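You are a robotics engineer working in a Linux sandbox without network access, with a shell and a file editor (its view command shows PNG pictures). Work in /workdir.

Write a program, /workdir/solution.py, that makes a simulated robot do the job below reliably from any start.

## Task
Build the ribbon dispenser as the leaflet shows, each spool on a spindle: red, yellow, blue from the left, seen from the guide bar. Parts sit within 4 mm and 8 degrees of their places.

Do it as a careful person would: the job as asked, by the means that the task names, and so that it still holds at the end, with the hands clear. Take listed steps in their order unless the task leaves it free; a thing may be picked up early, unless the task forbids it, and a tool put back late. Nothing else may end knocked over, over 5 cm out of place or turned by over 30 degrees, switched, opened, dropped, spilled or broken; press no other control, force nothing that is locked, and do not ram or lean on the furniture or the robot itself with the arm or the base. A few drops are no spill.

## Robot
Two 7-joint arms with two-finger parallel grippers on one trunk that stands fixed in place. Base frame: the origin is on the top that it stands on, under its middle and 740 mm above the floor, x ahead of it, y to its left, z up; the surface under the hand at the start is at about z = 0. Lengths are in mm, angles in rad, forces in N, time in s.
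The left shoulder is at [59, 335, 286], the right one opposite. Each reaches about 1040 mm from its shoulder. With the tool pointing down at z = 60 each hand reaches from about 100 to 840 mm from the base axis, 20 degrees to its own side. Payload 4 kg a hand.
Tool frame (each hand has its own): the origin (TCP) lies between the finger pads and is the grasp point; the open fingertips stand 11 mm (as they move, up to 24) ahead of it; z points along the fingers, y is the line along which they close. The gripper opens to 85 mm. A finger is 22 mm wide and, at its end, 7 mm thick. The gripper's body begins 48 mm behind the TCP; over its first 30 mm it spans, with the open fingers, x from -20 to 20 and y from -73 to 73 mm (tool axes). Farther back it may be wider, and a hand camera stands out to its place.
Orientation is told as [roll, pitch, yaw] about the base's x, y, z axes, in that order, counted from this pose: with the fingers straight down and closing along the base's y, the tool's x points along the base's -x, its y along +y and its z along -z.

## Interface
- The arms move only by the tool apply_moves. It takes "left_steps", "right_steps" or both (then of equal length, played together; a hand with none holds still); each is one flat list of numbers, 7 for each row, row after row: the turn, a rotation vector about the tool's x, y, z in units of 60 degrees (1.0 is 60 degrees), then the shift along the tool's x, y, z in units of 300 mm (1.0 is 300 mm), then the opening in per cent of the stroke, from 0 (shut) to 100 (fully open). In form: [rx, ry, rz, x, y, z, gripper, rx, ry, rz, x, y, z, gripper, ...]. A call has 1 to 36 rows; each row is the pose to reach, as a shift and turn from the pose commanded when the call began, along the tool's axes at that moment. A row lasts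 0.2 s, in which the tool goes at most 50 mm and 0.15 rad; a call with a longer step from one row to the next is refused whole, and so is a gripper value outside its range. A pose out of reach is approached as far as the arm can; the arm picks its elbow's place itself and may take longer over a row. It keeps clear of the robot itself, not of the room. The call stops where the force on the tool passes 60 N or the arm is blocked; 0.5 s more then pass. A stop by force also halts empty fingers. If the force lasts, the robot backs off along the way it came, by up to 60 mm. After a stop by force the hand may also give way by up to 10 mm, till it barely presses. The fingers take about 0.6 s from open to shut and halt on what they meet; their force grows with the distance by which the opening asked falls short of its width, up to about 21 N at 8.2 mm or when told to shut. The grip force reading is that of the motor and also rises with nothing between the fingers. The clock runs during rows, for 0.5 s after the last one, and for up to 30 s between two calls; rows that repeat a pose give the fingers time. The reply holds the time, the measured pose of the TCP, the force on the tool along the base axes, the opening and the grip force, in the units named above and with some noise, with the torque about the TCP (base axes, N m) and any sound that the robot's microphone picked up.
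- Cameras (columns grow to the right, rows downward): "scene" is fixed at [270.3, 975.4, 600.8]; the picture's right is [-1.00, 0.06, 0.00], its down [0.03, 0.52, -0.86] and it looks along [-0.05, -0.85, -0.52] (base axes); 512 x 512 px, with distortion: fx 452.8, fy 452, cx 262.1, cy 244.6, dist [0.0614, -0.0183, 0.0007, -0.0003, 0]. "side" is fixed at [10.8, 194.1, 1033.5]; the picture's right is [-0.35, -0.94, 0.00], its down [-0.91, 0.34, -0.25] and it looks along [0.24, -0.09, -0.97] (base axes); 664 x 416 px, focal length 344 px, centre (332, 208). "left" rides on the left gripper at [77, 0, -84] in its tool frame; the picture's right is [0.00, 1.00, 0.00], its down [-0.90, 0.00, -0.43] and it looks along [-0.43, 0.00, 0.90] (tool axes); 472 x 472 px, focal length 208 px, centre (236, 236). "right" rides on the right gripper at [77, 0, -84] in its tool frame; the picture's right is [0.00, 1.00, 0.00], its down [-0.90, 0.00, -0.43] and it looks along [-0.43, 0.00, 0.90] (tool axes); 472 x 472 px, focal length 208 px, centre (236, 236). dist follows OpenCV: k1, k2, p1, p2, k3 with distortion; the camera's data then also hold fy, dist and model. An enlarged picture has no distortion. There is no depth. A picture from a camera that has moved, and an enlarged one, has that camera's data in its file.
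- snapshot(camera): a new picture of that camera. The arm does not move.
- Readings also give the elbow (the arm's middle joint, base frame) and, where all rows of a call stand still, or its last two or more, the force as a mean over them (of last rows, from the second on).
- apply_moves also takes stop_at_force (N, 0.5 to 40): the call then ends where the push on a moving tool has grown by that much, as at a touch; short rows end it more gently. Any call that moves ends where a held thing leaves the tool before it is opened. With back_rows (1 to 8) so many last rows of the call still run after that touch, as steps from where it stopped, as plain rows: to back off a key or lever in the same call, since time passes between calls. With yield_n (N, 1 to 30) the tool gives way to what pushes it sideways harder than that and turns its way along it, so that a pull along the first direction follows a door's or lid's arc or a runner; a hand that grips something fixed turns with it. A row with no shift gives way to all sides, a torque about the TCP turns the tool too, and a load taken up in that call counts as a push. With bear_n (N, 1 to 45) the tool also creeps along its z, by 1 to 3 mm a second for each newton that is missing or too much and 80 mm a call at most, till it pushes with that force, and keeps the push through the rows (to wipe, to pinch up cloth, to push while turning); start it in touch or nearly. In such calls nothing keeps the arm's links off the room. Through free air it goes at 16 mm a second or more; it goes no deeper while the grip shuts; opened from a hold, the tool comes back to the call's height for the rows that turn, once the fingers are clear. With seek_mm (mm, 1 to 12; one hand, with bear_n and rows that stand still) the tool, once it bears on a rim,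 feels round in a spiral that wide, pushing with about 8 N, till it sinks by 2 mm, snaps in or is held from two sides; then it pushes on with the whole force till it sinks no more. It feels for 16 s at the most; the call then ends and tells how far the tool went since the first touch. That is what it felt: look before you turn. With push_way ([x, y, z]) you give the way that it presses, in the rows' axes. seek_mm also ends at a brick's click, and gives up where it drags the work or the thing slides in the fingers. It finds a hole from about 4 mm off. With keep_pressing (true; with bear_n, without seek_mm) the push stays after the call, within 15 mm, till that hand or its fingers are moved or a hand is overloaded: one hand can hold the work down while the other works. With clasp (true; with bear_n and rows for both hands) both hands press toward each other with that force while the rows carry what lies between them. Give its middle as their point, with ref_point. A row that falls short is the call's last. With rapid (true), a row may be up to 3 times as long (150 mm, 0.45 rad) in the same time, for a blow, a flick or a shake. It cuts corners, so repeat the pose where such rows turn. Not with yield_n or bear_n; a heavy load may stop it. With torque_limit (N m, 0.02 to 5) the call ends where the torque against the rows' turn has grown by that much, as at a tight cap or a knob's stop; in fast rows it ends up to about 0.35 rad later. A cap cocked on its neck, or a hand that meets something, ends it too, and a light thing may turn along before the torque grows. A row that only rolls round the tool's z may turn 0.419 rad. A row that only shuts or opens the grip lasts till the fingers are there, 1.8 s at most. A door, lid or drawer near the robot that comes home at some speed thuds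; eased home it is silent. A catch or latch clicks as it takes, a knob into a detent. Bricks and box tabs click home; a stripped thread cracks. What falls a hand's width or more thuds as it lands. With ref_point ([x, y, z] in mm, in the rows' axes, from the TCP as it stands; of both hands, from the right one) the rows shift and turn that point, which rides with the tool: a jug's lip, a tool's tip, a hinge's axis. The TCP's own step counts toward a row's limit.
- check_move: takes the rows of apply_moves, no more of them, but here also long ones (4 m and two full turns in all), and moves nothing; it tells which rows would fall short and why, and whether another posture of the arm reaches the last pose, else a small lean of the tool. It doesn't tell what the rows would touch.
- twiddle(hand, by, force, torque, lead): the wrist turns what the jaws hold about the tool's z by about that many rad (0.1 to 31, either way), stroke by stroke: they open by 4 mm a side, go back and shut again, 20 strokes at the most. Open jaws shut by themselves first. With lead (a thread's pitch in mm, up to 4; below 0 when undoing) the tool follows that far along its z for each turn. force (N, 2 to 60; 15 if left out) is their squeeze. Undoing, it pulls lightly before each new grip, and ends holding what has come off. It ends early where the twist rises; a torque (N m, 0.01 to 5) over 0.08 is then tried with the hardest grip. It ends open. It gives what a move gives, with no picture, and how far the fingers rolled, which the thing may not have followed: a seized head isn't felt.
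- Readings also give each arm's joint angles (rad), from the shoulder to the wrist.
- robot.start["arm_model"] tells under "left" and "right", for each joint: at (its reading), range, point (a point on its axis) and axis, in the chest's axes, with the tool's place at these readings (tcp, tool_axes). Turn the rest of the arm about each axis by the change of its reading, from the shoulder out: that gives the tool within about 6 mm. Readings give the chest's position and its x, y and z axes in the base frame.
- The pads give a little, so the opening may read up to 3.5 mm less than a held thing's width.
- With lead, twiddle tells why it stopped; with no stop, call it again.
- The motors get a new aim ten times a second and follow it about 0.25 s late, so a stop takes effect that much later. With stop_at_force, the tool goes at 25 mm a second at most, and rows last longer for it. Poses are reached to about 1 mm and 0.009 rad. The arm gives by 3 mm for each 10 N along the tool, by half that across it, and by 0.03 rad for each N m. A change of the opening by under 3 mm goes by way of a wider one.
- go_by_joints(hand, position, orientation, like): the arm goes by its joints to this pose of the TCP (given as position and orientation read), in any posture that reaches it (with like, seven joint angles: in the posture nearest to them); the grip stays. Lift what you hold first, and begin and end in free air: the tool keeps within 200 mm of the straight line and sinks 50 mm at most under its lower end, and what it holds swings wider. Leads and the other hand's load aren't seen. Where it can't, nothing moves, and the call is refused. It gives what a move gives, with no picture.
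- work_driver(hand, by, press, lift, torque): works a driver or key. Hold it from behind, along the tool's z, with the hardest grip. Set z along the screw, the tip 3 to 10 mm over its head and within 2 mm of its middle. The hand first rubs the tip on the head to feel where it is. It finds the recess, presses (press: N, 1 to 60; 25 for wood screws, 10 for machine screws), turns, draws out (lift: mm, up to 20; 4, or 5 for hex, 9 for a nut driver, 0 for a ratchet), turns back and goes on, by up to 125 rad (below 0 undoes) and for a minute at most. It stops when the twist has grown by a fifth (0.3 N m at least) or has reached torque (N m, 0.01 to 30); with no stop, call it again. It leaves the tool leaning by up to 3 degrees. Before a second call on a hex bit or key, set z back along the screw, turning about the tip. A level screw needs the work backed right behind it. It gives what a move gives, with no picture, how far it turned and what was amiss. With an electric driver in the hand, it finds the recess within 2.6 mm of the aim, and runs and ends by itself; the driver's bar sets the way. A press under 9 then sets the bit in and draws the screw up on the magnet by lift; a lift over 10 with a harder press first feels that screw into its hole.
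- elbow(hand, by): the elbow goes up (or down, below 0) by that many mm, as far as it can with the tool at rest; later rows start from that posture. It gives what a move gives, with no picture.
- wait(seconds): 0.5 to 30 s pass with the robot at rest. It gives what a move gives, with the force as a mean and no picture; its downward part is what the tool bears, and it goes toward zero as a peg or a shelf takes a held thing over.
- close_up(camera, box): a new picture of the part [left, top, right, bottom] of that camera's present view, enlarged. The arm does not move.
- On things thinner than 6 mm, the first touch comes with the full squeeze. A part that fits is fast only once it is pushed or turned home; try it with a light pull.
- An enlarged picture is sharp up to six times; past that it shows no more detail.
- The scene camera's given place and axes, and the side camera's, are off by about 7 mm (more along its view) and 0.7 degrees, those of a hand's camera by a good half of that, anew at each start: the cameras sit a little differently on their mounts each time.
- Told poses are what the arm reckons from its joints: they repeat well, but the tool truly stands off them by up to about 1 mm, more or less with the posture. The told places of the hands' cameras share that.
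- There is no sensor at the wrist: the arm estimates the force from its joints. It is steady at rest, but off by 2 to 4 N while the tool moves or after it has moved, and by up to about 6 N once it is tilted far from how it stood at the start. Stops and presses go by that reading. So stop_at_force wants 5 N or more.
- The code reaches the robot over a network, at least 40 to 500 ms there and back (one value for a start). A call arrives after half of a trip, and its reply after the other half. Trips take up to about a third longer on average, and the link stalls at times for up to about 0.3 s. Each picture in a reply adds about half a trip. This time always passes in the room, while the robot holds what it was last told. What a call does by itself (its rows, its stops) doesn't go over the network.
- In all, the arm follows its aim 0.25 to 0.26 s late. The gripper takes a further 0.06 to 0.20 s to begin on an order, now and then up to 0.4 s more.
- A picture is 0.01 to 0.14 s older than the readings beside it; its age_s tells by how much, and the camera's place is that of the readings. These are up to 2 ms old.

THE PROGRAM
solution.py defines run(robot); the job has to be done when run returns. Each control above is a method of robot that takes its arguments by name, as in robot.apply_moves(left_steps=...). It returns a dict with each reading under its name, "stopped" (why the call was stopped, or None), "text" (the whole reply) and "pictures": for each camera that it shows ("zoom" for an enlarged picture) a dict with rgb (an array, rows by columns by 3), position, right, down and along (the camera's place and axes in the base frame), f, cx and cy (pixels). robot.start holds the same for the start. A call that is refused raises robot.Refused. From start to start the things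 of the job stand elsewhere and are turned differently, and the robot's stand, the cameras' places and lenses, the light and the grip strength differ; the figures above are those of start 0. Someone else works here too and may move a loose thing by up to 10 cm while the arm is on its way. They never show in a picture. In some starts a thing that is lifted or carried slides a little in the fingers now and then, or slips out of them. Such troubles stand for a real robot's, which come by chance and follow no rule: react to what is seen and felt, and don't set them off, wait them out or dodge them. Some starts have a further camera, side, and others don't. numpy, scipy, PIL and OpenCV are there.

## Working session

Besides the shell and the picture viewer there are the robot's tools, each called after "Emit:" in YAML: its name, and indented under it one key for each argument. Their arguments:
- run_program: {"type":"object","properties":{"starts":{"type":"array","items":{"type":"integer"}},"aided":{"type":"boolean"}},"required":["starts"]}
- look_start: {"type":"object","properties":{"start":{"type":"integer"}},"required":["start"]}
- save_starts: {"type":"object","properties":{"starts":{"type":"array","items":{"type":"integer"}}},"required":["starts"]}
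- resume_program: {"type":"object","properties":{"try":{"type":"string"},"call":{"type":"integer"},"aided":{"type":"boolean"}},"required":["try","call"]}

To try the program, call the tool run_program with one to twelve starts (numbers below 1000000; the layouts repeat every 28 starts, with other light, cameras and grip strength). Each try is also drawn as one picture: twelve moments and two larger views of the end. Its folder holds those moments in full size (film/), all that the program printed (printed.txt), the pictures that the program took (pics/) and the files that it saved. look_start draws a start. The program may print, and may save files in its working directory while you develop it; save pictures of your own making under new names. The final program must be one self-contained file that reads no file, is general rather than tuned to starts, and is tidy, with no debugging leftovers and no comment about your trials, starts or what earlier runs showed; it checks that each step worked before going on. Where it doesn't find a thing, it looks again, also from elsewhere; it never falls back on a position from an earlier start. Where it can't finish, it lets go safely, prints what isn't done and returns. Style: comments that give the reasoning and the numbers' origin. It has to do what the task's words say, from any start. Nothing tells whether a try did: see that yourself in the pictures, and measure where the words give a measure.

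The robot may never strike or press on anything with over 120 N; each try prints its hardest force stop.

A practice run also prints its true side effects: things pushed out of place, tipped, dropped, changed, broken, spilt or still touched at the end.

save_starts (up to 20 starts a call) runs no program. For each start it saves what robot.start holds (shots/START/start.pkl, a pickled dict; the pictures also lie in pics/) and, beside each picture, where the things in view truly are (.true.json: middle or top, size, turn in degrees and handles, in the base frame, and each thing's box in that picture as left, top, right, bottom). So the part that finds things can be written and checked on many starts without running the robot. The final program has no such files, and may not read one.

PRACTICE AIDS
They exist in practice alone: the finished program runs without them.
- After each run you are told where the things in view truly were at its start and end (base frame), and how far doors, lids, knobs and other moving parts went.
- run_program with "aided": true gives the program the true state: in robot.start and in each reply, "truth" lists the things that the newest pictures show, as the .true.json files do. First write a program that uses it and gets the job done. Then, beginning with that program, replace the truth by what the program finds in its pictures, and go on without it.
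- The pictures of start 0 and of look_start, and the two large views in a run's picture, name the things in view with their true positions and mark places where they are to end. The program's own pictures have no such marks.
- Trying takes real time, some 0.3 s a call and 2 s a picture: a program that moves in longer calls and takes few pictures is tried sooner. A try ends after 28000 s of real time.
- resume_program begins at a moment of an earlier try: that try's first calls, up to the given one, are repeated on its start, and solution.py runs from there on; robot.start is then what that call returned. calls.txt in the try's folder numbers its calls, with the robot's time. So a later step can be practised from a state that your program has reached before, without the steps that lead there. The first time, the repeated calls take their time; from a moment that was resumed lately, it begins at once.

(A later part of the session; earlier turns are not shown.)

```bash
cd /workdir; cat src/05_dev.py src/10_geom.py src/20_shapes.py
```

```text
import collections
WHY=collections.deque(maxlen=2000); NOTES=[]; FINDS=[]; VERBOSE=[False]
def note(*a):
    import numpy as np
    f=lambda x: np.array2string(np.asarray(x,float),precision=2,suppress_small=True,max_line_width=200) if isinstance(x,(np.ndarray,float,np.floating)) else str(x)
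    line=' '.join(f(x) for x in a)
    try: line='[%d] '%len(_REC[0].log)+line
    except Exception: pass
    NOTES.append(line)
    if VERBOSE[0]: print(line)
def note_find(score,fit): FINDS.append((round(float(score),2),round(float(fit.support),2),fit.count,fit.pose))
import collections
import contextlib
import copy
import functools
import itertools

import cv2
import numpy as np
from scipy.ndimage import gaussian_filter1d, maximum_filter, maximum_filter1d
from scipy.optimize import least_squares, linear_sum_assignment
from scipy.sparse.csgraph import dijkstra
from scipy.spatial import ConvexHull, cKDTree
from scipy.spatial.distance import cdist
from scipy.spatial.transform import Rotation

# ----------------------------------------------------------------------------------------------
# Rigid poses: 4 x 4 matrices, lengths in mm.
# ----------------------------------------------------------------------------------------------

DEG = np.pi / 180
UP = np.array([0.0, 0.0, 1.0])


def frame(rotation=None, origin=(0, 0, 0)):
    pose = np.eye(4)
    if rotation is not None:
        pose[:3, :3] = rotation
    pose[:3, 3] = origin
    return pose


def shift(x=0.0, y=0.0, z=0.0):
    return frame(None, (x, y, z))


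def turn(x=0.0, y=0.0, z=0.0):
    """The pose that turns by this rotation vector."""
    return frame(cv2.Rodrigues(np.array([x, y, z], float))[0])


def inverse(pose):
    return frame(pose[:3, :3].T, -pose[:3, :3].T @ pose[:3, 3])


def apply(pose, points):
    return np.asarray(points, float) @ pose[:3, :3].T + pose[:3, 3]


def rotation_vector(rotation):
    return Rotation.from_matrix(rotation[:3, :3]).as_rotvec()


def nudged(pose, twist):
    """The pose shifted by twist[:3] and turned about its own origin by twist[3:], in outer axes."""
    return frame(turn(*twist[3:])[:3, :3] @ pose[:3, :3], pose[:3, 3] + twist[:3])


def twist_between(start, end):
    """The twist with which nudged() takes start to end."""
    return np.r_[end[:3, 3] - start[:3, 3], rotation_vector(end[:3, :3] @ start[:3, :3].T)]


def apart(a, b):
    """Distance (mm) and angle (rad) between two poses."""
    twist = twist_between(a, b)
    return np.linalg.norm(twist[:3]), np.linalg.norm(twist[3:])


def unit(vector):
    return vector / np.maximum(np.linalg.norm(vector, axis=-1, keepdims=True), 1e-9)


def thinned(points, cell):
    """One point out of each cube of this size."""
    return points[np.unique(np.floor(points / cell), axis=0, return_index=True)[1]]


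def heading(pose):
    return np.arctan2(pose[1, 0], pose[0, 0])


def on_table(x, y, yaw, z=0.0):
    return shift(x, y, z) @ turn(z=yaw)


# ----------------------------------------------------------------------------------------------
# The things. Sizes were measured on enlarged pictures of the parts. Every part's x axis runs
# along the dispenser, y from the guide bar to the back and z up, so that in the finished
# dispenser all parts have the axes of the base.
# ----------------------------------------------------------------------------------------------

SLOT_X = (-72.0, -24.0, 24.0, 72.0)     # slots are 14.5 x 84.5 for cheeks of 14 x 84
SLOT_FLOOR, BASE_TOP = 10.0, 22.0
BAY_X = {"red": -48.0, "yellow": 0.0, "blue": 48.0}     # left to right, seen from the bar (-y)
AXLE_Y, AXLE_Z = 12.0, 68.0             # a spindle lying on the floors of the cheeks' pockets
BORE_PLAY = 0.5                         # a spool's bore is 13 wide, a spindle 12
BAR_Y, BAR_Z = -31.0, 52.0              # the bar's middle, on the floors of the front notches
SPOOL_SEATS, SPOOL_SEAT_Z = (-88.0, 0.0, 88.0), 38.0
SPINDLE_SEATS, SPINDLE_SEAT_Z = (-45.0, 0.0, 45.0), 20.0


def box_corners(low, high):
    return np.array(list(itertools.product(*zip(low, high))), float)


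class Shape:
    """Convex solids (what hides and collides) and edges (what shows in a picture)."""

    def __init__(self, colour=None):
        self.colour, self.core = colour, self       # the core is the part of it that has this colour
        self.pieces, self.tints, self.solids, self.corners = [], [], [], np.zeros((0, 3))
        self.lines, self.rings, self.drums = [], [], []

    def solid(self, corners, tint=None):
        corners = np.array(corners, float)
        self.pieces.append(corners)
        self.tints.append(tint or self.colour)
        self.solids.append(np.unique(ConvexHull(corners).equations.round(5), axis=0))
        self.corners = np.vstack([self.corners, corners])

    def path(self, points, closed=True):
        points = np.array(points, float)
        self.lines += list(zip(points, np.roll(points, -1, 0)))[:None if closed else -1]

    def block(self, low, high):
        self.solid(box_corners(low, high))

    def box(self, low, high):
        self.block(low, high)
        pairs = itertools.combinations(box_corners(low, high), 2)
        self.lines += [(a, b) for a, b in pairs if (a != b).sum() == 1]

    def slab(self, x0, x1, profile, tint=None):
        self.solid([(x, y, z) for x in (x0, x1) for y, z in profile], tint)

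    def drum(self, radius, x0, x1, outline=True, tint=None):
        angle = np.arange(20) * np.pi / 10
        self.slab(x0, x1, radius * np.c_[np.cos(angle), np.sin(angle)], tint)
        if outline:
            self.drums.append((radius, x0, x1))

    def joined(self, others):
        """This shape with the solids and straight edges of others, as (shape, pose), added."""
        whole = Shape(self.colour)
        whole.core = self.core
        for shape, pose in [(self, np.eye(4)), *others]:
            for corners, tint in zip(shape.pieces, shape.tints):
                whole.solid(apply(pose, corners), tint)
            whole.lines += [tuple(apply(pose, line)) for line in shape.lines]
        return whole

    def middle(self):
        return (self.corners.min(0) + self.corners.max(0)) / 2

    def middle_of(self, pose):
        return pose @ shift(*self.middle)

    def radius(self):
        return np.linalg.norm(self.corners - self.middle, axis=1).max()

    def filling(self):
        """Points spread evenly through the inside, its outer skin included."""
        low, high = self.corners.min(0) + 0.3, self.corners.max(0) - 0.3
        step = max(3.0, self.radius / 12)
        axes = [np.linspace(a, b, int((b - a) / step) + 2) for a, b in zip(low, high)]
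        points = np.stack(np.meshgrid(*axes), -1).reshape(-1, 3)
        return points[self.distance(points) < 0]

    def sparse_filling(self):
        return np.vstack([thinned(self.filling, 8), thinned(self.corners, 8)])

    def distance(self, points, most=np.inf):
        """Signed distance, up to `most`; beside a corner it comes out too small, which is the safe side."""
        result = np.full(points.shape[:-1], float(most))
        near = np.all(np.abs(points - self.middle) < self.corners.max(0) - self.middle + most, axis=-1)
        if near.any():
            close = points[near].T
            result[near] = np.min([(s[:, :3] @ close + s[:, 3:]).max(0) for s in self.solids], axis=0)
        return result

    def hides(self, points, eye, inset=0.3):
        """Which of the points a solid hides from the eye. The inset spares the shape's own skin."""
        hidden = np.zeros(len(points), bool)
        for planes in self.solids:
            rate = (eye - points) @ planes[:, :3].T
            rate[np.abs(rate) < 1e-9] = 1e-9
            cross = -(points @ planes[:, :3].T + planes[:, 3] + inset) / rate
            hidden |= np.where(rate < 0, cross, 0).max(1) < np.where(rate > 0, cross, 1).min(1)
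        return hidden

    def edge_points(self, eye, step):
        """Points and directions along the edges and, for this eye, the outlines of round parts."""
        lines = list(self.lines)
        for radius, x0, x1 in self.drums:
            toward = np.arctan2(eye[2], eye[1])
            half = np.arccos(min(1.0, radius / (np.hypot(eye[1], eye[2]) + 1e-9)))
            for angle in (toward - half, toward + half):
                y, z = radius * np.cos(angle), radius * np.sin(angle)
                lines.append((np.array([x0, y, z]), np.array([x1, y, z])))
        starts, ends = np.array(lines).transpose(1, 0, 2)
        counts = np.maximum(1, np.linalg.norm(ends - starts, axis=1) / step).astype(int)
        which = np.repeat(np.arange(len(lines)), counts)
        share = np.concatenate([np.arange(1, n + 1) / (n + 1) for n in counts])
        points = [starts[which] + (ends - starts)[which] * share[:, None]]
        along = [unit(ends - starts)[which]]
        for radius, x in self.rings:
            angle = np.linspace(0, 2 * np.pi, max(8, int(2 * np.pi * radius / step)), endpoint=False)
            points.append(np.c_[0 * angle + x, radius * np.cos(angle), radius * np.sin(angle)])
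            along.append(np.c_[0 * angle, -np.sin(angle), np.cos(angle)])
        return np.vstack(points), np.vstack(along)


def base_shape():
    shape = Shape("walnut")
    for z, side in itertools.product((0, BASE_TOP), (-1, 1)):   # the rounded corners are left out
        shape.path([(-89, side * 56, z), (89, side * 56, z)], False)
        shape.path([(side * 96, -49, z), (side * 96, 49, z)], False)
    for x, z in itertools.product(SLOT_X, (SLOT_FLOOR, BASE_TOP)):
        shape.path([(x + a * 7.25, b * 42.25, z) for a, b in ((-1, -1), (1, -1), (1, 1), (-1, 1))])
    shape.block((-96, -56, 0), (96, 56, SLOT_FLOOR))
    shape.block((-96, -56, 0), (96, -42.25, BASE_TOP))
    shape.block((-96, 42.25, 0), (96, 56, BASE_TOP))
    for x0, x1 in zip(np.r_[-96, np.add(SLOT_X, 7.25)], np.r_[np.add(SLOT_X, -7.25), 96]):
        shape.block((x0, -56, 0), (x1, 56, BASE_TOP))
    return shape


def cheek_shape():
    """Origin under the middle of the foot. A 3.2 mm rib parts the two spindle pockets."""
    shape = Shape("white")
    back = [(42, 0), (42, 60), (32, 74)]
    pocket = [(21.4, 74), (18.4, 68), (18.4, 52), (5.6, 52), (5.6, 68), (2.6, 74)]
    slope = [(-8, 74), (-21, 46)]
    notch = [(-25.1, 46), (-26.6, 43.5), (-26.6, 32), (-35.4, 32), (-35.4, 43.5), (-36.9, 46)]
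    front = [(-42, 46), (-42, 0)]
    for y, z in back + slope + notch + front:
        shape.path([(-7, y, z), (7, y, z)], False)
    for side in (-1, 1):
        shape.path([(side * 7, y, z) for y, z in back + pocket + slope + notch + front])
        shape.path([(side * 1.6, y, z) for y, z in pocket])
        for y, z in pocket:
            shape.path([(side * 1.6, y, z), (side * 7, y, z)], False)
    shape.block((-7, -42, 0), (7, 42, 32))
    shape.block((-7, -18, 0), (7, 42, 52))
    shape.block((-1.6, -8, 0), (1.6, 32, 74))
    shape.slab(-7, 7, [(-35.4, 0)] + notch[4:] + front)
    shape.slab(-7, 7, [(-26.6, 0), (0, 0), (0, 46)] + notch[:2])
    shape.slab(-7, 7, [(-21, 0), (5.6, 0)] + pocket[4:] + slope)
    shape.slab(-7, 7, [(18.4, 0)] + back + pocket[:2])
    return shape


def spool_shape(colour):
    shape = Shape(colour)
    shape.drum(26.5, -12.5, 12.5)
    for side in (-1, 1):
        shape.drum(28, side * 12.5, side * 15, tint="white")
        shape.rings += [(28, side * 12.5), (26.5, side * 12.5)]
        shape.rings += [(radius, side * 15) for radius in (28, 23, 11, 6.75)]
    return shape


def spindle_shape():
    shape = Shape("steel")
    shape.drum(6, -20, 20)
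    shape.drum(4.5, -21.5, 21.5, outline=False)
    shape.rings += [(6, -20), (6, 20), (4.5, -21.5), (4.5, 21.5)]
    return shape


def bar_shape():
    shape = Shape("brass")
    shape.box((-80.4, -3.8, -9.9), (80.4, 3.8, 9.9))
    shape.box((-87, -8.8, -9.9), (-80.4, 8.8, 9.9))
    shape.box((80.4, -8.8, -9.9), (87, 8.8, 9.9))
    return shape


def rest_shape(half_size, seats, rail_y, top):
    """A board with two 5 mm rails across it for each seat; x is along the seated part's axis."""
    shape = Shape("beech")
    x, y, z = half_size
    shape.box((-x, -y, 0), (x, y, z))
    for seat, side in itertools.product(seats, (-1, 1)):
        shape.box((-x, seat + side * rail_y - 2.5, z), (x, seat + side * rail_y + 2.5, top))
    return shape


def leaflet_shape():
    """The leaning board, facing -y, with the wedge that its prop fills."""
    shape = Shape("print")
    shape.path([(-210, -96, 4), (210, -96, 4), (210, 69, 265), (-210, 69, 265)])
    shape.slab(-210, 210, [(-96, 0), (-96, 4), (69, 265), (72, 263), (97, 0)])
    return shape


def mast_shape():
    """The trunk's mast between the arms, in the base frame: foot, bracket and leaning pole."""
    shape = Shape()
    angle = np.arange(12) * np.pi / 6
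    ring = np.c_[np.cos(angle), np.sin(angle), 0 * angle]
    shape.solid(np.vstack([48 * ring, 48 * ring + 55 * UP, 36 * ring + 88 * UP]))
    shape.block((-140, -24, 80), (73, 24, 114))
    shape.solid(np.vstack([24 * ring + (-17, 0, 95), 24 * ring + (-190, 0, 1000)]))
    return shape


BASE, CHEEK, SPINDLE, BAR = base_shape(), cheek_shape(), spindle_shape(), bar_shape()
SPOOLS = {colour: spool_shape(colour) for colour in BAY_X}
SPOOL_REST = rest_shape((35, 120, 10), SPOOL_SEATS, 20.5, 15)
SPINDLE_REST = rest_shape((13, 65, 14), SPINDLE_SEATS, 9.5, 19)
LEAFLET = leaflet_shape()
ROUND = (SPINDLE, *SPOOLS.values())
CARRIERS = (BASE, SPOOL_REST, SPINDLE_REST)

# How a part can lie on the bare table; the first is the way it is wanted.
STANCES = {
    CHEEK: [np.eye(4), *(shift(z=7) @ turn(y=side * np.pi / 2) @ shift(z=-37) for side in (-1, 1)),
            *(shift(z=42) @ turn(x=side * np.pi / 2) @ shift(z=-37) for side in (-1, 1))],
    SPINDLE: [shift(z=6), shift(z=21.5) @ turn(y=np.pi / 2)],
    BAR: [shift(z=9.9), shift(z=8.8) @ turn(x=np.pi / 2)],
    **{shape: [shift(z=28), shift(z=15) @ turn(y=np.pi / 2)] for shape in SPOOLS.values()},
}


def levelled(pose):
    """A round part's pose, rolled about its axis until its z points up as far as it can."""
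    return pose @ turn(x=np.arctan2(-pose[2, 1], pose[2, 2]))


class Thing:
    def __init__(self, name, shape, pose):
        self.name, self.shape, self.pose = name, shape, pose
        self.riders = []        # things that lie on it or in it

    def family(self):
        return [self, *(thing for rider in self.riders for thing in rider.family())]

    def move_to(self, pose):
        for rider in self.riders:
            rider.move_to(pose @ inverse(self.pose) @ rider.pose)
        self.pose = pose

    @property
    def middle(self):
        return apply(self.pose, self.shape.middle)

    def bounds(self, spare=0.0):
        """The corners of a box round it."""
        corners = self.shape.corners
        return apply(self.pose, box_corners(corners.min(0) - spare, corners.max(0) + spare))

    def distance(self, points, most=np.inf):
        return self.shape.distance(apply(inverse(self.pose), points), most)

    def hides(self, points, eye, inset=0.3):
        back = inverse(self.pose)
        return self.shape.hides(apply(back, points), apply(back, eye), inset)


MAST = Thing("mast", mast_shape(), np.eye(4))


# ----------------------------------------------------------------------------------------------
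# The hand, in its tool frame, measured on pictures taken by the other hand.
# ----------------------------------------------------------------------------------------------

STROKE = 85.0
PAD_HALF_WIDTH = 11.0


def tip_ahead(width):
    """How far the fingertips stand ahead of the TCP: they swing on 57 mm links."""
    return 11.0 + np.sqrt(57.0 ** 2 - (width / 2 - 5.0) ** 2) - np.sqrt(57.0 ** 2 - 37.5 ** 2)


@functools.lru_cache(maxsize=None)
def hand_shape(width):
    """The fingers at this opening and the palm. The camera and the wrist are balls of the arm."""
    shape = Shape()
    gap, tip = width / 2, tip_ahead(width)
    elbow = 68.5 + 5.5 * np.sin(width / STROKE * 2.2)       # the outer link's upper joint
    for side in (-1, 1):
        def link(half, profile):
            shape.slab(-half, half, [(side * y, z) for y, z in profile])
        link(PAD_HALF_WIDTH, itertools.product((gap, gap + 7), (tip, tip - 38)))
        link(8, [(gap + 7, tip - 6), (gap + 12, tip - 6), (gap + 14, tip - 11),
                 (gap + 14, tip - 40), (gap + 7, tip - 40)])
        link(15, [(gap + 1, tip - 38), (gap + 14, tip - 37), (gap + 28, tip - 41),
                  (gap + 36, tip - 46), (gap + 30, tip - 57), (gap + 1, tip - 50)])
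        link(15, [(gap + 36, tip - 46), (gap + 22, tip - 54), (elbow - 14, -88),
                  (elbow, -80), (elbow, -66)])
        link(19.5, [(gap + 1, tip - 52), (gap + 14, tip - 52), (19, -88), (6, -82)])
    shape.slab(-19.5, 19.5, [(-18, -48), (18, -48), (40, -72), (40, -100), (-40, -100), (-40, -72)])
    return shape


@functools.lru_cache(maxsize=None)
def hand_points(width):
    """Points on the hand: close together on the fingers' ends, sparse farther back."""
    gap, tip = width / 2, tip_ahead(width)
    points = [hand_shape(width).corners, hand_shape(width).filling]
    for side in (-1, 1):
        for half, y0, y1, lowest in ((PAD_HALF_WIDTH, 0, 7, 0), (8, 7, 14, 9)):
            grid = np.meshgrid(np.linspace(-half, half, 6), side * (gap + np.linspace(y0, y1, 3)),
                               tip - np.linspace(lowest, 38, 10))
            points.append(np.stack(grid, -1).reshape(-1, 3))
    return np.vstack(points)



@functools.lru_cache(maxsize=None)
def sparse_hand_points(width):
    return thinned(hand_points(width), 14)
```

```bash
cd /workdir; cat src/30_view.py src/35_find.py
```

```text
# ----------------------------------------------------------------------------------------------
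# Pictures, and fitting a shape's edges to them.
# ----------------------------------------------------------------------------------------------


class View:
    """A picture with its camera. `blockers` are the robot's own parts that may stand in it."""

    def __init__(self, picture, camera=None, blockers=(), balls=np.zeros((0, 4))):
        self.rgb = np.ascontiguousarray(picture["rgb"])
        self.size = np.array(self.rgb.shape[1::-1])
        self.f = float(picture["f"])
        self.centre = np.array([picture["cx"], picture["cy"]], float) - 0.5
        axes = np.transpose([picture["right"], picture["down"], picture["along"]])
        self.told = frame(Rotation.from_matrix(axes).as_matrix(), picture["position"])
        self.camera = self.told if camera is None else camera
        self.blockers, self.balls = list(blockers), balls

    @property
    def eye(self):
        return self.camera[:3, 3]

    def depth(self, points):
        return (points - self.eye) @ self.camera[:3, 2]

    def scale(self, point):
        """Pixels for a mm at this point."""
        return self.f / max(self.depth(point), 30.0)

    def project(self, points):
        local = (points - self.eye) @ self.camera[:3, :3]
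        return local[..., :2] / np.maximum(local[..., 2:], 1e-3) * self.f + self.centre

    def contains(self, pixels, margin=3):
        return ((pixels >= margin) & (pixels <= self.size - 1 - margin)).all(-1)

    def cover(self, things, spare, counts=lambda tint: True):
        """Mask of the pixels that the things cover, grown by `spare` pixels."""
        mask = np.zeros(self.rgb.shape[:2], np.uint8)
        for thing in things:
            for corners in itertools.compress(thing.shape.pieces, map(counts, thing.shape.tints)):
                corners = apply(thing.pose, corners)
                corners = corners[self.depth(corners) > 5]
                if len(corners) > 2:
                    pixels = np.clip(self.project(corners), -2e4, 2e4).round().astype(np.int32)
                    cv2.fillConvexPoly(mask, cv2.convexHull(pixels), 1)
        return cv2.dilate(mask, np.ones((2 * spare + 1,) * 2, np.uint8)) > 0

    def blocked(self):
        """Mask of the pixels that the robot covers, with 1.5 mm to spare round the fingers."""
        mask = self.cover(self.blockers, int(self.f / 120 * 1.5)).astype(np.uint8)
        for ball in self.balls:
            away = np.linalg.norm(ball[:3] - self.eye)
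            if self.depth(ball[:3]) > ball[3]:
                axis = (ball[:3] - self.eye) / away
                u = unit(np.cross(axis, self.camera[:3, 0] + 0.1))
                angle = np.arange(12)[:, None] * np.pi / 6
                rim = ball[:3] + 1.12 * ball[3] * (np.cos(angle) * u + np.sin(angle) * np.cross(axis, u))
                cv2.fillConvexPoly(mask, np.clip(self.project(rim), -2e4, 2e4).astype(np.int32), 1)
        return mask > 0

    def open_at(self, points):
        """Pixels of the points, and which of them are in the picture and clear of the robot."""
        pixels = self.project(points)
        seen = self.contains(pixels)
        column, row = np.moveaxis(pixels[seen].round().astype(int), -1, 0)
        seen[seen] = ~self.blocked[row, column]
        return pixels, seen

    def smooth(self):
        """A root evens out the contrast between dark wood and bright plastic."""
        return cv2.GaussianBlur(np.sqrt(self.rgb.astype(np.float32) + 12) * 20, (0, 0), 0.8)

    def grain(self):
        """The slope that the picture's grain alone gives."""
        return float(np.median(np.linalg.norm(np.diff(self.smooth[::4], axis=1), axis=2)))


def lookup(image, pixels):
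    """The image's values at fractional pixels of any array shape."""
    flat = pixels.reshape(-1, 2).astype(np.float32)
    padded = np.resize(flat, (len(flat) // 1024 + 1, 1024, 2))
    values = cv2.remap(image, padded, None, cv2.INTER_LINEAR, borderMode=cv2.BORDER_REPLICATE)
    return values.reshape(-1, *image.shape[2:])[:len(flat)].reshape(pixels.shape[:-1] + image.shape[2:])


class Traces:
    """A shape's visible edge points in one view, with the picture's slope across each of them."""

    STEP = 0.5      # pixels between the samples across an edge

    def __init__(self, view, shape, pose, others, reach, spacing=4.0):
        middle = apply(pose, shape.middle)
        scale = view.scale(middle)
        eye = apply(inverse(pose), view.eye)
        local, along = shape.edge_points(eye, max(spacing / scale, shape.radius / 60))
        points = apply(pose, local)
        pixels, keep = view.open_at(points)
        tangent = view.project(apply(pose, local + 0.1 * along)) - pixels
        keep &= np.linalg.norm(tangent, axis=1) > 0.025 * scale     # not seen end-on
        keep[keep] = ~shape.hides(local[keep], eye)
        for other in others:
            if keep.any():
                keep[keep] = ~other.hides(points[keep], view.eye)
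        self.view, self.local, self.pixels = view, local[keep], pixels[keep]
        tangent = unit(tangent[keep])
        self.normal = tangent[:, ::-1] * (1, -1)
        self.offsets = np.arange(-np.ceil(reach) - 1, np.ceil(reach) + 1.1, self.STEP)
        across = self.pixels[:, None] + self.offsets[:, None] * self.normal[:, None]
        profile = sum(lookup(view.smooth, across + k * tangent[:, None]) for k in (-1.5, 0, 1.5)) / 3
        self.slope = np.linalg.norm(profile[:, 2:] - profile[:, :-2], axis=2)
        self.offsets = self.offsets[1:-1]
        self.faint = 0.7 + 1.3 * view.grain
        # Two edges within 3 pixels blur into one line that lies on neither.
        self.lone = np.ones(len(self.local), bool)
        a, b = cKDTree(self.pixels).query_pairs(spacing, output_type="ndarray").T
        gap = np.abs(((self.pixels[a] - self.pixels[b]) * self.normal[a]).sum(1))
        crowded = (gap > 0.6) & (gap < 3)
        self.lone[a[crowded]] = self.lone[b[crowded]] = False

    def rates(self, pose):
        """Pixels across the edge for each unit of the six parts of a twist of the pose."""
        view, points = self.view, apply(pose, self.local)
        ray = (view.project(points) - view.centre) / view.f
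        pull = np.c_[self.normal, -(self.normal * ray).sum(1)] * (view.f / view.depth(points))[:, None]
        pull = pull @ view.camera[:3, :3].T
        return np.c_[pull, np.cross(points - pose[:3, 3], pull)]

    def moved(self, pose):
        """How far across its edge each point lies at another pose, in pixels."""
        return ((self.view.project(apply(pose, self.local)) - self.pixels) * self.normal).sum(1)

    def peaks(self):
        """Where the slope peaks, to a fraction of a pixel, and how clearly (0 to 1)."""
        left, mid, right = self.slope[:, :-2], self.slope[:, 1:-1], self.slope[:, 2:]
        is_peak = (mid >= left) & (mid > right) & (mid > self.faint)
        # A sharpened picture has faint echoes beside each strong edge.
        is_peak &= mid > 0.3 * maximum_filter1d(mid, 13, axis=1)
        place = self.offsets[1:-1] + self.STEP / 2 * (left - right) / np.minimum(left - 2 * mid + right, -1e-6)
        return place, is_peak * np.minimum(mid / (4 * self.faint), 1.0)

    def misses(self, pose, tolerance):
        """For each point the way to the likeliest edge in the picture, and that edge's weight."""
        place, clarity = self.peaks
        miss = place - self.moved(pose)[:, None]
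        weight = clarity * np.maximum(1 - (miss / tolerance) ** 2, 0) ** 2
        rows, best = np.arange(len(miss)), weight.argmax(1)
        return miss[rows, best], weight[rows, best]


Fit = collections.namedtuple("Fit", "pose support count variance")


def best_nudge(traces, pose, freedom, steps=9):
    """Try a grid over the twists (rows of `freedom`); the one that lays most points on edges wins."""
    grid = np.array(list(itertools.product(np.linspace(-1, 1, steps), repeat=len(freedom))))
    twists, score = grid @ freedom, -0.02 * (grid ** 2).sum(1)
    count = sum(len(trace.local) for trace in traces)
    for trace in traces:
        rates = trace.rates(pose)
        blur = np.abs(rates @ freedom.T).mean() / (steps - 1) / trace.STEP
        _, clarity = trace.peaks
        near = gaussian_filter1d(clarity, 1.5 + blur, axis=1) * (1.5 + blur) * 2.5
        index = ((twists @ rates.T - trace.offsets[1]) / trace.STEP).round().astype(int)
        index = np.clip(index, 0, near.shape[1] - 1)
        score += np.minimum(near, 1)[np.arange(len(rates)), index].sum(1) / count
    return nudged(pose, twists[score.argmax()])


def fit_edges(shape, pose, views, doubt, others=(), search=None):
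    """Fit the pose to the pictures' edges.

    doubt: how far the pose may be off, as the standard deviations of the six parts of a twist, or
    as six twists in rows. search: up to four twists over which a grid is tried first.
    The fit's support is the share of the visible edge points that lie on an edge in the pictures,
    its variance the covariance of the twist by which it may still be off.
    """
    doubt = np.diag(doubt) if np.ndim(doubt) == 1 else doubt
    stiffness = np.linalg.inv(doubt.T @ doubt)
    start = pose

    def traces_at(reach_mm, least_pixels, spacing=4.0):
        middle = apply(pose, shape.middle)
        found = [Traces(view, shape, pose, others, reach_mm * view.scale(middle) + least_pixels, spacing)
                 for view in views if view.depth(middle) > 40]
        return [trace for trace in found if len(trace.local) > 3]

    if search is not None:
        for share in (1.0, 0.35):
            freedom = np.array(search) * share
            reach = np.linalg.norm(freedom[:, :3].sum(0)) + shape.radius * np.linalg.norm(freedom[:, 3:])
            traces = traces_at(reach, 3, 6.0)
            if traces:
                pose = best_nudge(traces, pose, freedom, 11 if len(freedom) < 4 else 7)
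    for tolerance_mm, least_pixels in ((1.2, 2.5), (0.5, 2.0), (0.1, 1.5)):
        traces = traces_at(tolerance_mm, least_pixels + 1)
        if not traces:
            return Fit(start, 0.0, 0, doubt.T @ doubt)
        for _ in range(4):
            # A line's points share their errors, so each counts as if it were off by a pixel.
            normal, pull = stiffness.copy(), stiffness @ twist_between(pose, start)
            for trace in traces:
                tolerance = tolerance_mm * trace.view.scale(pose[:3, 3]) + least_pixels
                miss, weight = trace.misses(pose, tolerance)
                weight = weight * np.where(trace.lone, 1.0, 0.15)
                rates = trace.rates(pose)
                normal += rates.T @ (rates * weight[:, None])
                pull += rates.T @ (weight * miss)
            pose = nudged(pose, np.linalg.solve(normal, pull))
    on_edge = np.concatenate([trace.misses(pose, 2.0)[1] > 0.15 for trace in traces])
    return Fit(pose, on_edge.mean(), len(on_edge), np.linalg.inv(normal))


# ----------------------------------------------------------------------------------------------
# Finding things: sort the pixels by colour, let all pictures vote on which places in space hold
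# that colour, slide the shape over the votes, and let its edges confirm the best places.
# ----------------------------------------------------------------------------------------------

# Warmth (log red over blue) and greenness, counted from the table's colour in the same picture,
# which takes the camera's colour cast out. Paler tones are what blur makes of a narrow ribbon.
HUES = [("table", 0.0, 0.0), ("white", 0.27, -0.01), ("walnut", 0.57, -0.09), ("beech", 0.58, 0.0),
        ("brass", 0.85, 0.11), ("yellow", 1.1, 0.22), ("red", 1.1, -0.47), ("red", 0.8, -0.3),
        ("blue", -0.4, -0.01)]
ALIKE = {"brass": ("brass", "yellow", "beech"), "yellow": ("yellow", "brass"), "steel": ("white",),
         "print": [name for name, _, _ in HUES[1:]]}
CELL = 4.0
LEAST_MERIT = 1.0       # of votes (1.5 at best) and edges (1 at best) together


@functools.lru_cache(maxsize=32)
def hue_names(view):
    """For each pixel of a whole view, the name of the nearest of the HUES."""
    blurred = cv2.GaussianBlur(view.rgb.astype(np.float32), (0, 0), 0.7)
    red, green, blue = np.log(blurred + 4).transpose(2, 0, 1)
    warmth, greenness = red - blue - 0.2 * green, green - (red + blue) / 2      # shade is bluer
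    # The table is the coldest of the large surfaces.
    table = ~view.blocked & (warmth < np.percentile(warmth[~view.blocked], 12) + 0.06)
    warmth, greenness = warmth - np.median(warmth[table]), greenness - np.median(greenness[table])
    nearest = np.argmin([(warmth - w) ** 2 + (3 * (greenness - g)) ** 2 for _, w, g in HUES], axis=0)
    return np.array([name for name, _, _ in HUES])[nearest]


def hues_of(tint):
    return set(ALIKE.get(tint, [tint]))


def votes(view, colour, known):
    """Two pictures: each pixel's vote for or against this colour, and the weight of its voice.

    A known thing may stand before what is sought, so its pixels speak only softly against it,
    and not at all where they have the same colour.
    """
    names, wanted = hue_names(view), hues_of(colour)
    like, table = np.isin(names, list(wanted)), names == "table"
    covered = view.cover(known, 1) & ~table
    voice = np.where(covered & ~like, 0.2, 1.0) * ~view.blocked
    voice[view.cover(known, 2, lambda tint: hues_of(tint) & wanted) & ~table] = 0
    voice[[0, -1]] = voice[:, [0, -1]] = 0
    return np.dstack([voice * (1.0 * like - (table | (covered & ~like))), voice]).astype(np.float32)


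class Poll:
    """What the pictures think of points in space: from -1 (empty) to 1 (of the colour)."""

    def __init__(self, views, colour, known):
        self.ballots = [(view, votes(view, colour, known)) for view in views]

    def __call__(self, points):
        # A near view, which shows more detail, has the louder voice.
        tally = sum(lookup(ballot, view.project(points)) * np.minimum(
            view.f / np.linalg.norm(points - view.eye, axis=-1, keepdims=True), 1.0) ** 2
            for view, ballot in self.ballots)
        return (tally[..., 0] / (tally[..., 1] + 0.05)).astype(np.float32)


def layers(shape, stance):
    """Heights at which a shape that rests in this stance is compared with the votes."""
    heights = apply(stance, shape.corners)[:, 2]
    low, high = heights.min(), min(heights.max(), 130.0)
    count = 2 if high - low < 25 else 4
    return low + (high - low) * (np.arange(count) + 0.5) / count


def stencil(shape, stance, height, cell):
    """The shape's cut at this height counts for, a halo round the cut counts against."""
    reach = int(shape.radius * 1.1 / cell) + 5
    steps = np.arange(-reach, reach + 1) * cell
    points = np.stack(np.meshgrid(steps, steps, [height]), -1)[:, :, 0]
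    distance = shape.distance(apply(inverse(stance), points))
    inside, halo = distance < 0.5, (distance > 1.5 * cell) & (distance < 3.6 * cell)
    return (inside / max(inside.sum(), 1) - 0.5 * halo / halo.sum()).astype(np.float32)


def likely_poses(shape, stance, poll, area):
    """(score, pose) for the best places and headings of the shape in this stance; 1.5 is perfect."""
    cell = CELL * (2.5 if shape is LEAFLET else 1)
    xs, ys = (np.arange(low, high, cell) for low, high in zip(*area))
    headings = np.arange(0, 360, 360 / np.clip(round(shape.radius / cell / 2) * 8, 24, 72))
    scores = np.zeros((len(headings), len(ys), len(xs)), np.float32)
    heights = layers(shape, stance)
    for height in heights:
        opinion = poll(np.stack(np.meshgrid(xs, ys, [height]), -1)[:, :, 0])
        pattern = stencil(shape, stance, height, cell)
        middle = (len(pattern) // 2,) * 2
        for score, degrees in zip(scores, headings):
            turned = cv2.warpAffine(pattern, cv2.getRotationMatrix2D(middle, -degrees, 1), pattern.shape)
            score += cv2.filter2D(opinion, -1, turned, borderType=cv2.BORDER_CONSTANT) / len(heights)
    peaks = np.argwhere((scores == maximum_filter(scores, (5, 7, 7), mode="wrap")) & (scores > 0.3))
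    found = [(scores[k, j, i], on_table(xs[i], ys[j], headings[k] * DEG) @ stance) for k, j, i in peaks]
    found = sorted(found, key=lambda entry: -entry[0])[:6]
    if shape is LEAFLET:        # it faces the robot; the votes hardly tell how far back it stands
        found = [entry for entry in found if entry[1][:2, 1] @ entry[1][:2, 3] > 0][:2]
        return [(score, pose @ shift(y=back) @ turn(z=yaw)) for score, pose in found
                for back in (0, 20, 40, 60) for yaw in (-0.04, 0.04)]
    if found and shape in SPOOLS.values():      # a blob of ribbon hardly tells which way it faces
        score, pose = found[0]
        return found[:2] + [(score, pose @ turn(*stance[2, :3] * k * np.pi / 8)) for k in range(1, 8)]
    return found


def slide_twists(reach, angle):
    """Twists along the table and about the vertical, for the grid search of fit_edges."""
    return [(reach, 0, 0, 0, 0, 0), (0, reach, 0, 0, 0, 0), (0, 0, 0, 0, 0, angle)]


def find(shape, stances, views, known, area, seeds=()):
    """Fits of the shape in the area (two corners) or at the seeds, the likeliest first."""
    poll = Poll(views, shape.colour, known)
    likely = [entry for stance in stances for entry in likely_poses(shape.core, stance, poll, area)]
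    likely += [(poll(apply(pose, shape.core.filling)).mean() + 0.3, pose) for pose in seeds]
    reach, found = 7.0 + shape.radius / 20, []
    for score, pose in likely:
        fit = fit_edges(shape, pose, views, (reach, reach, 0.5, 0.005, 0.005, 0.15), known,
                        slide_twists(reach, min(0.25, 1.3 * reach / shape.radius)))
        # The support of a few edge points says little.
        found.append((score + fit.support * fit.count / (fit.count + shape.radius / 3), fit))
        note_find(score, fit)
    return [fit for merit, fit in sorted(found, key=lambda entry: -entry[0]) if merit > LEAST_MERIT]
```

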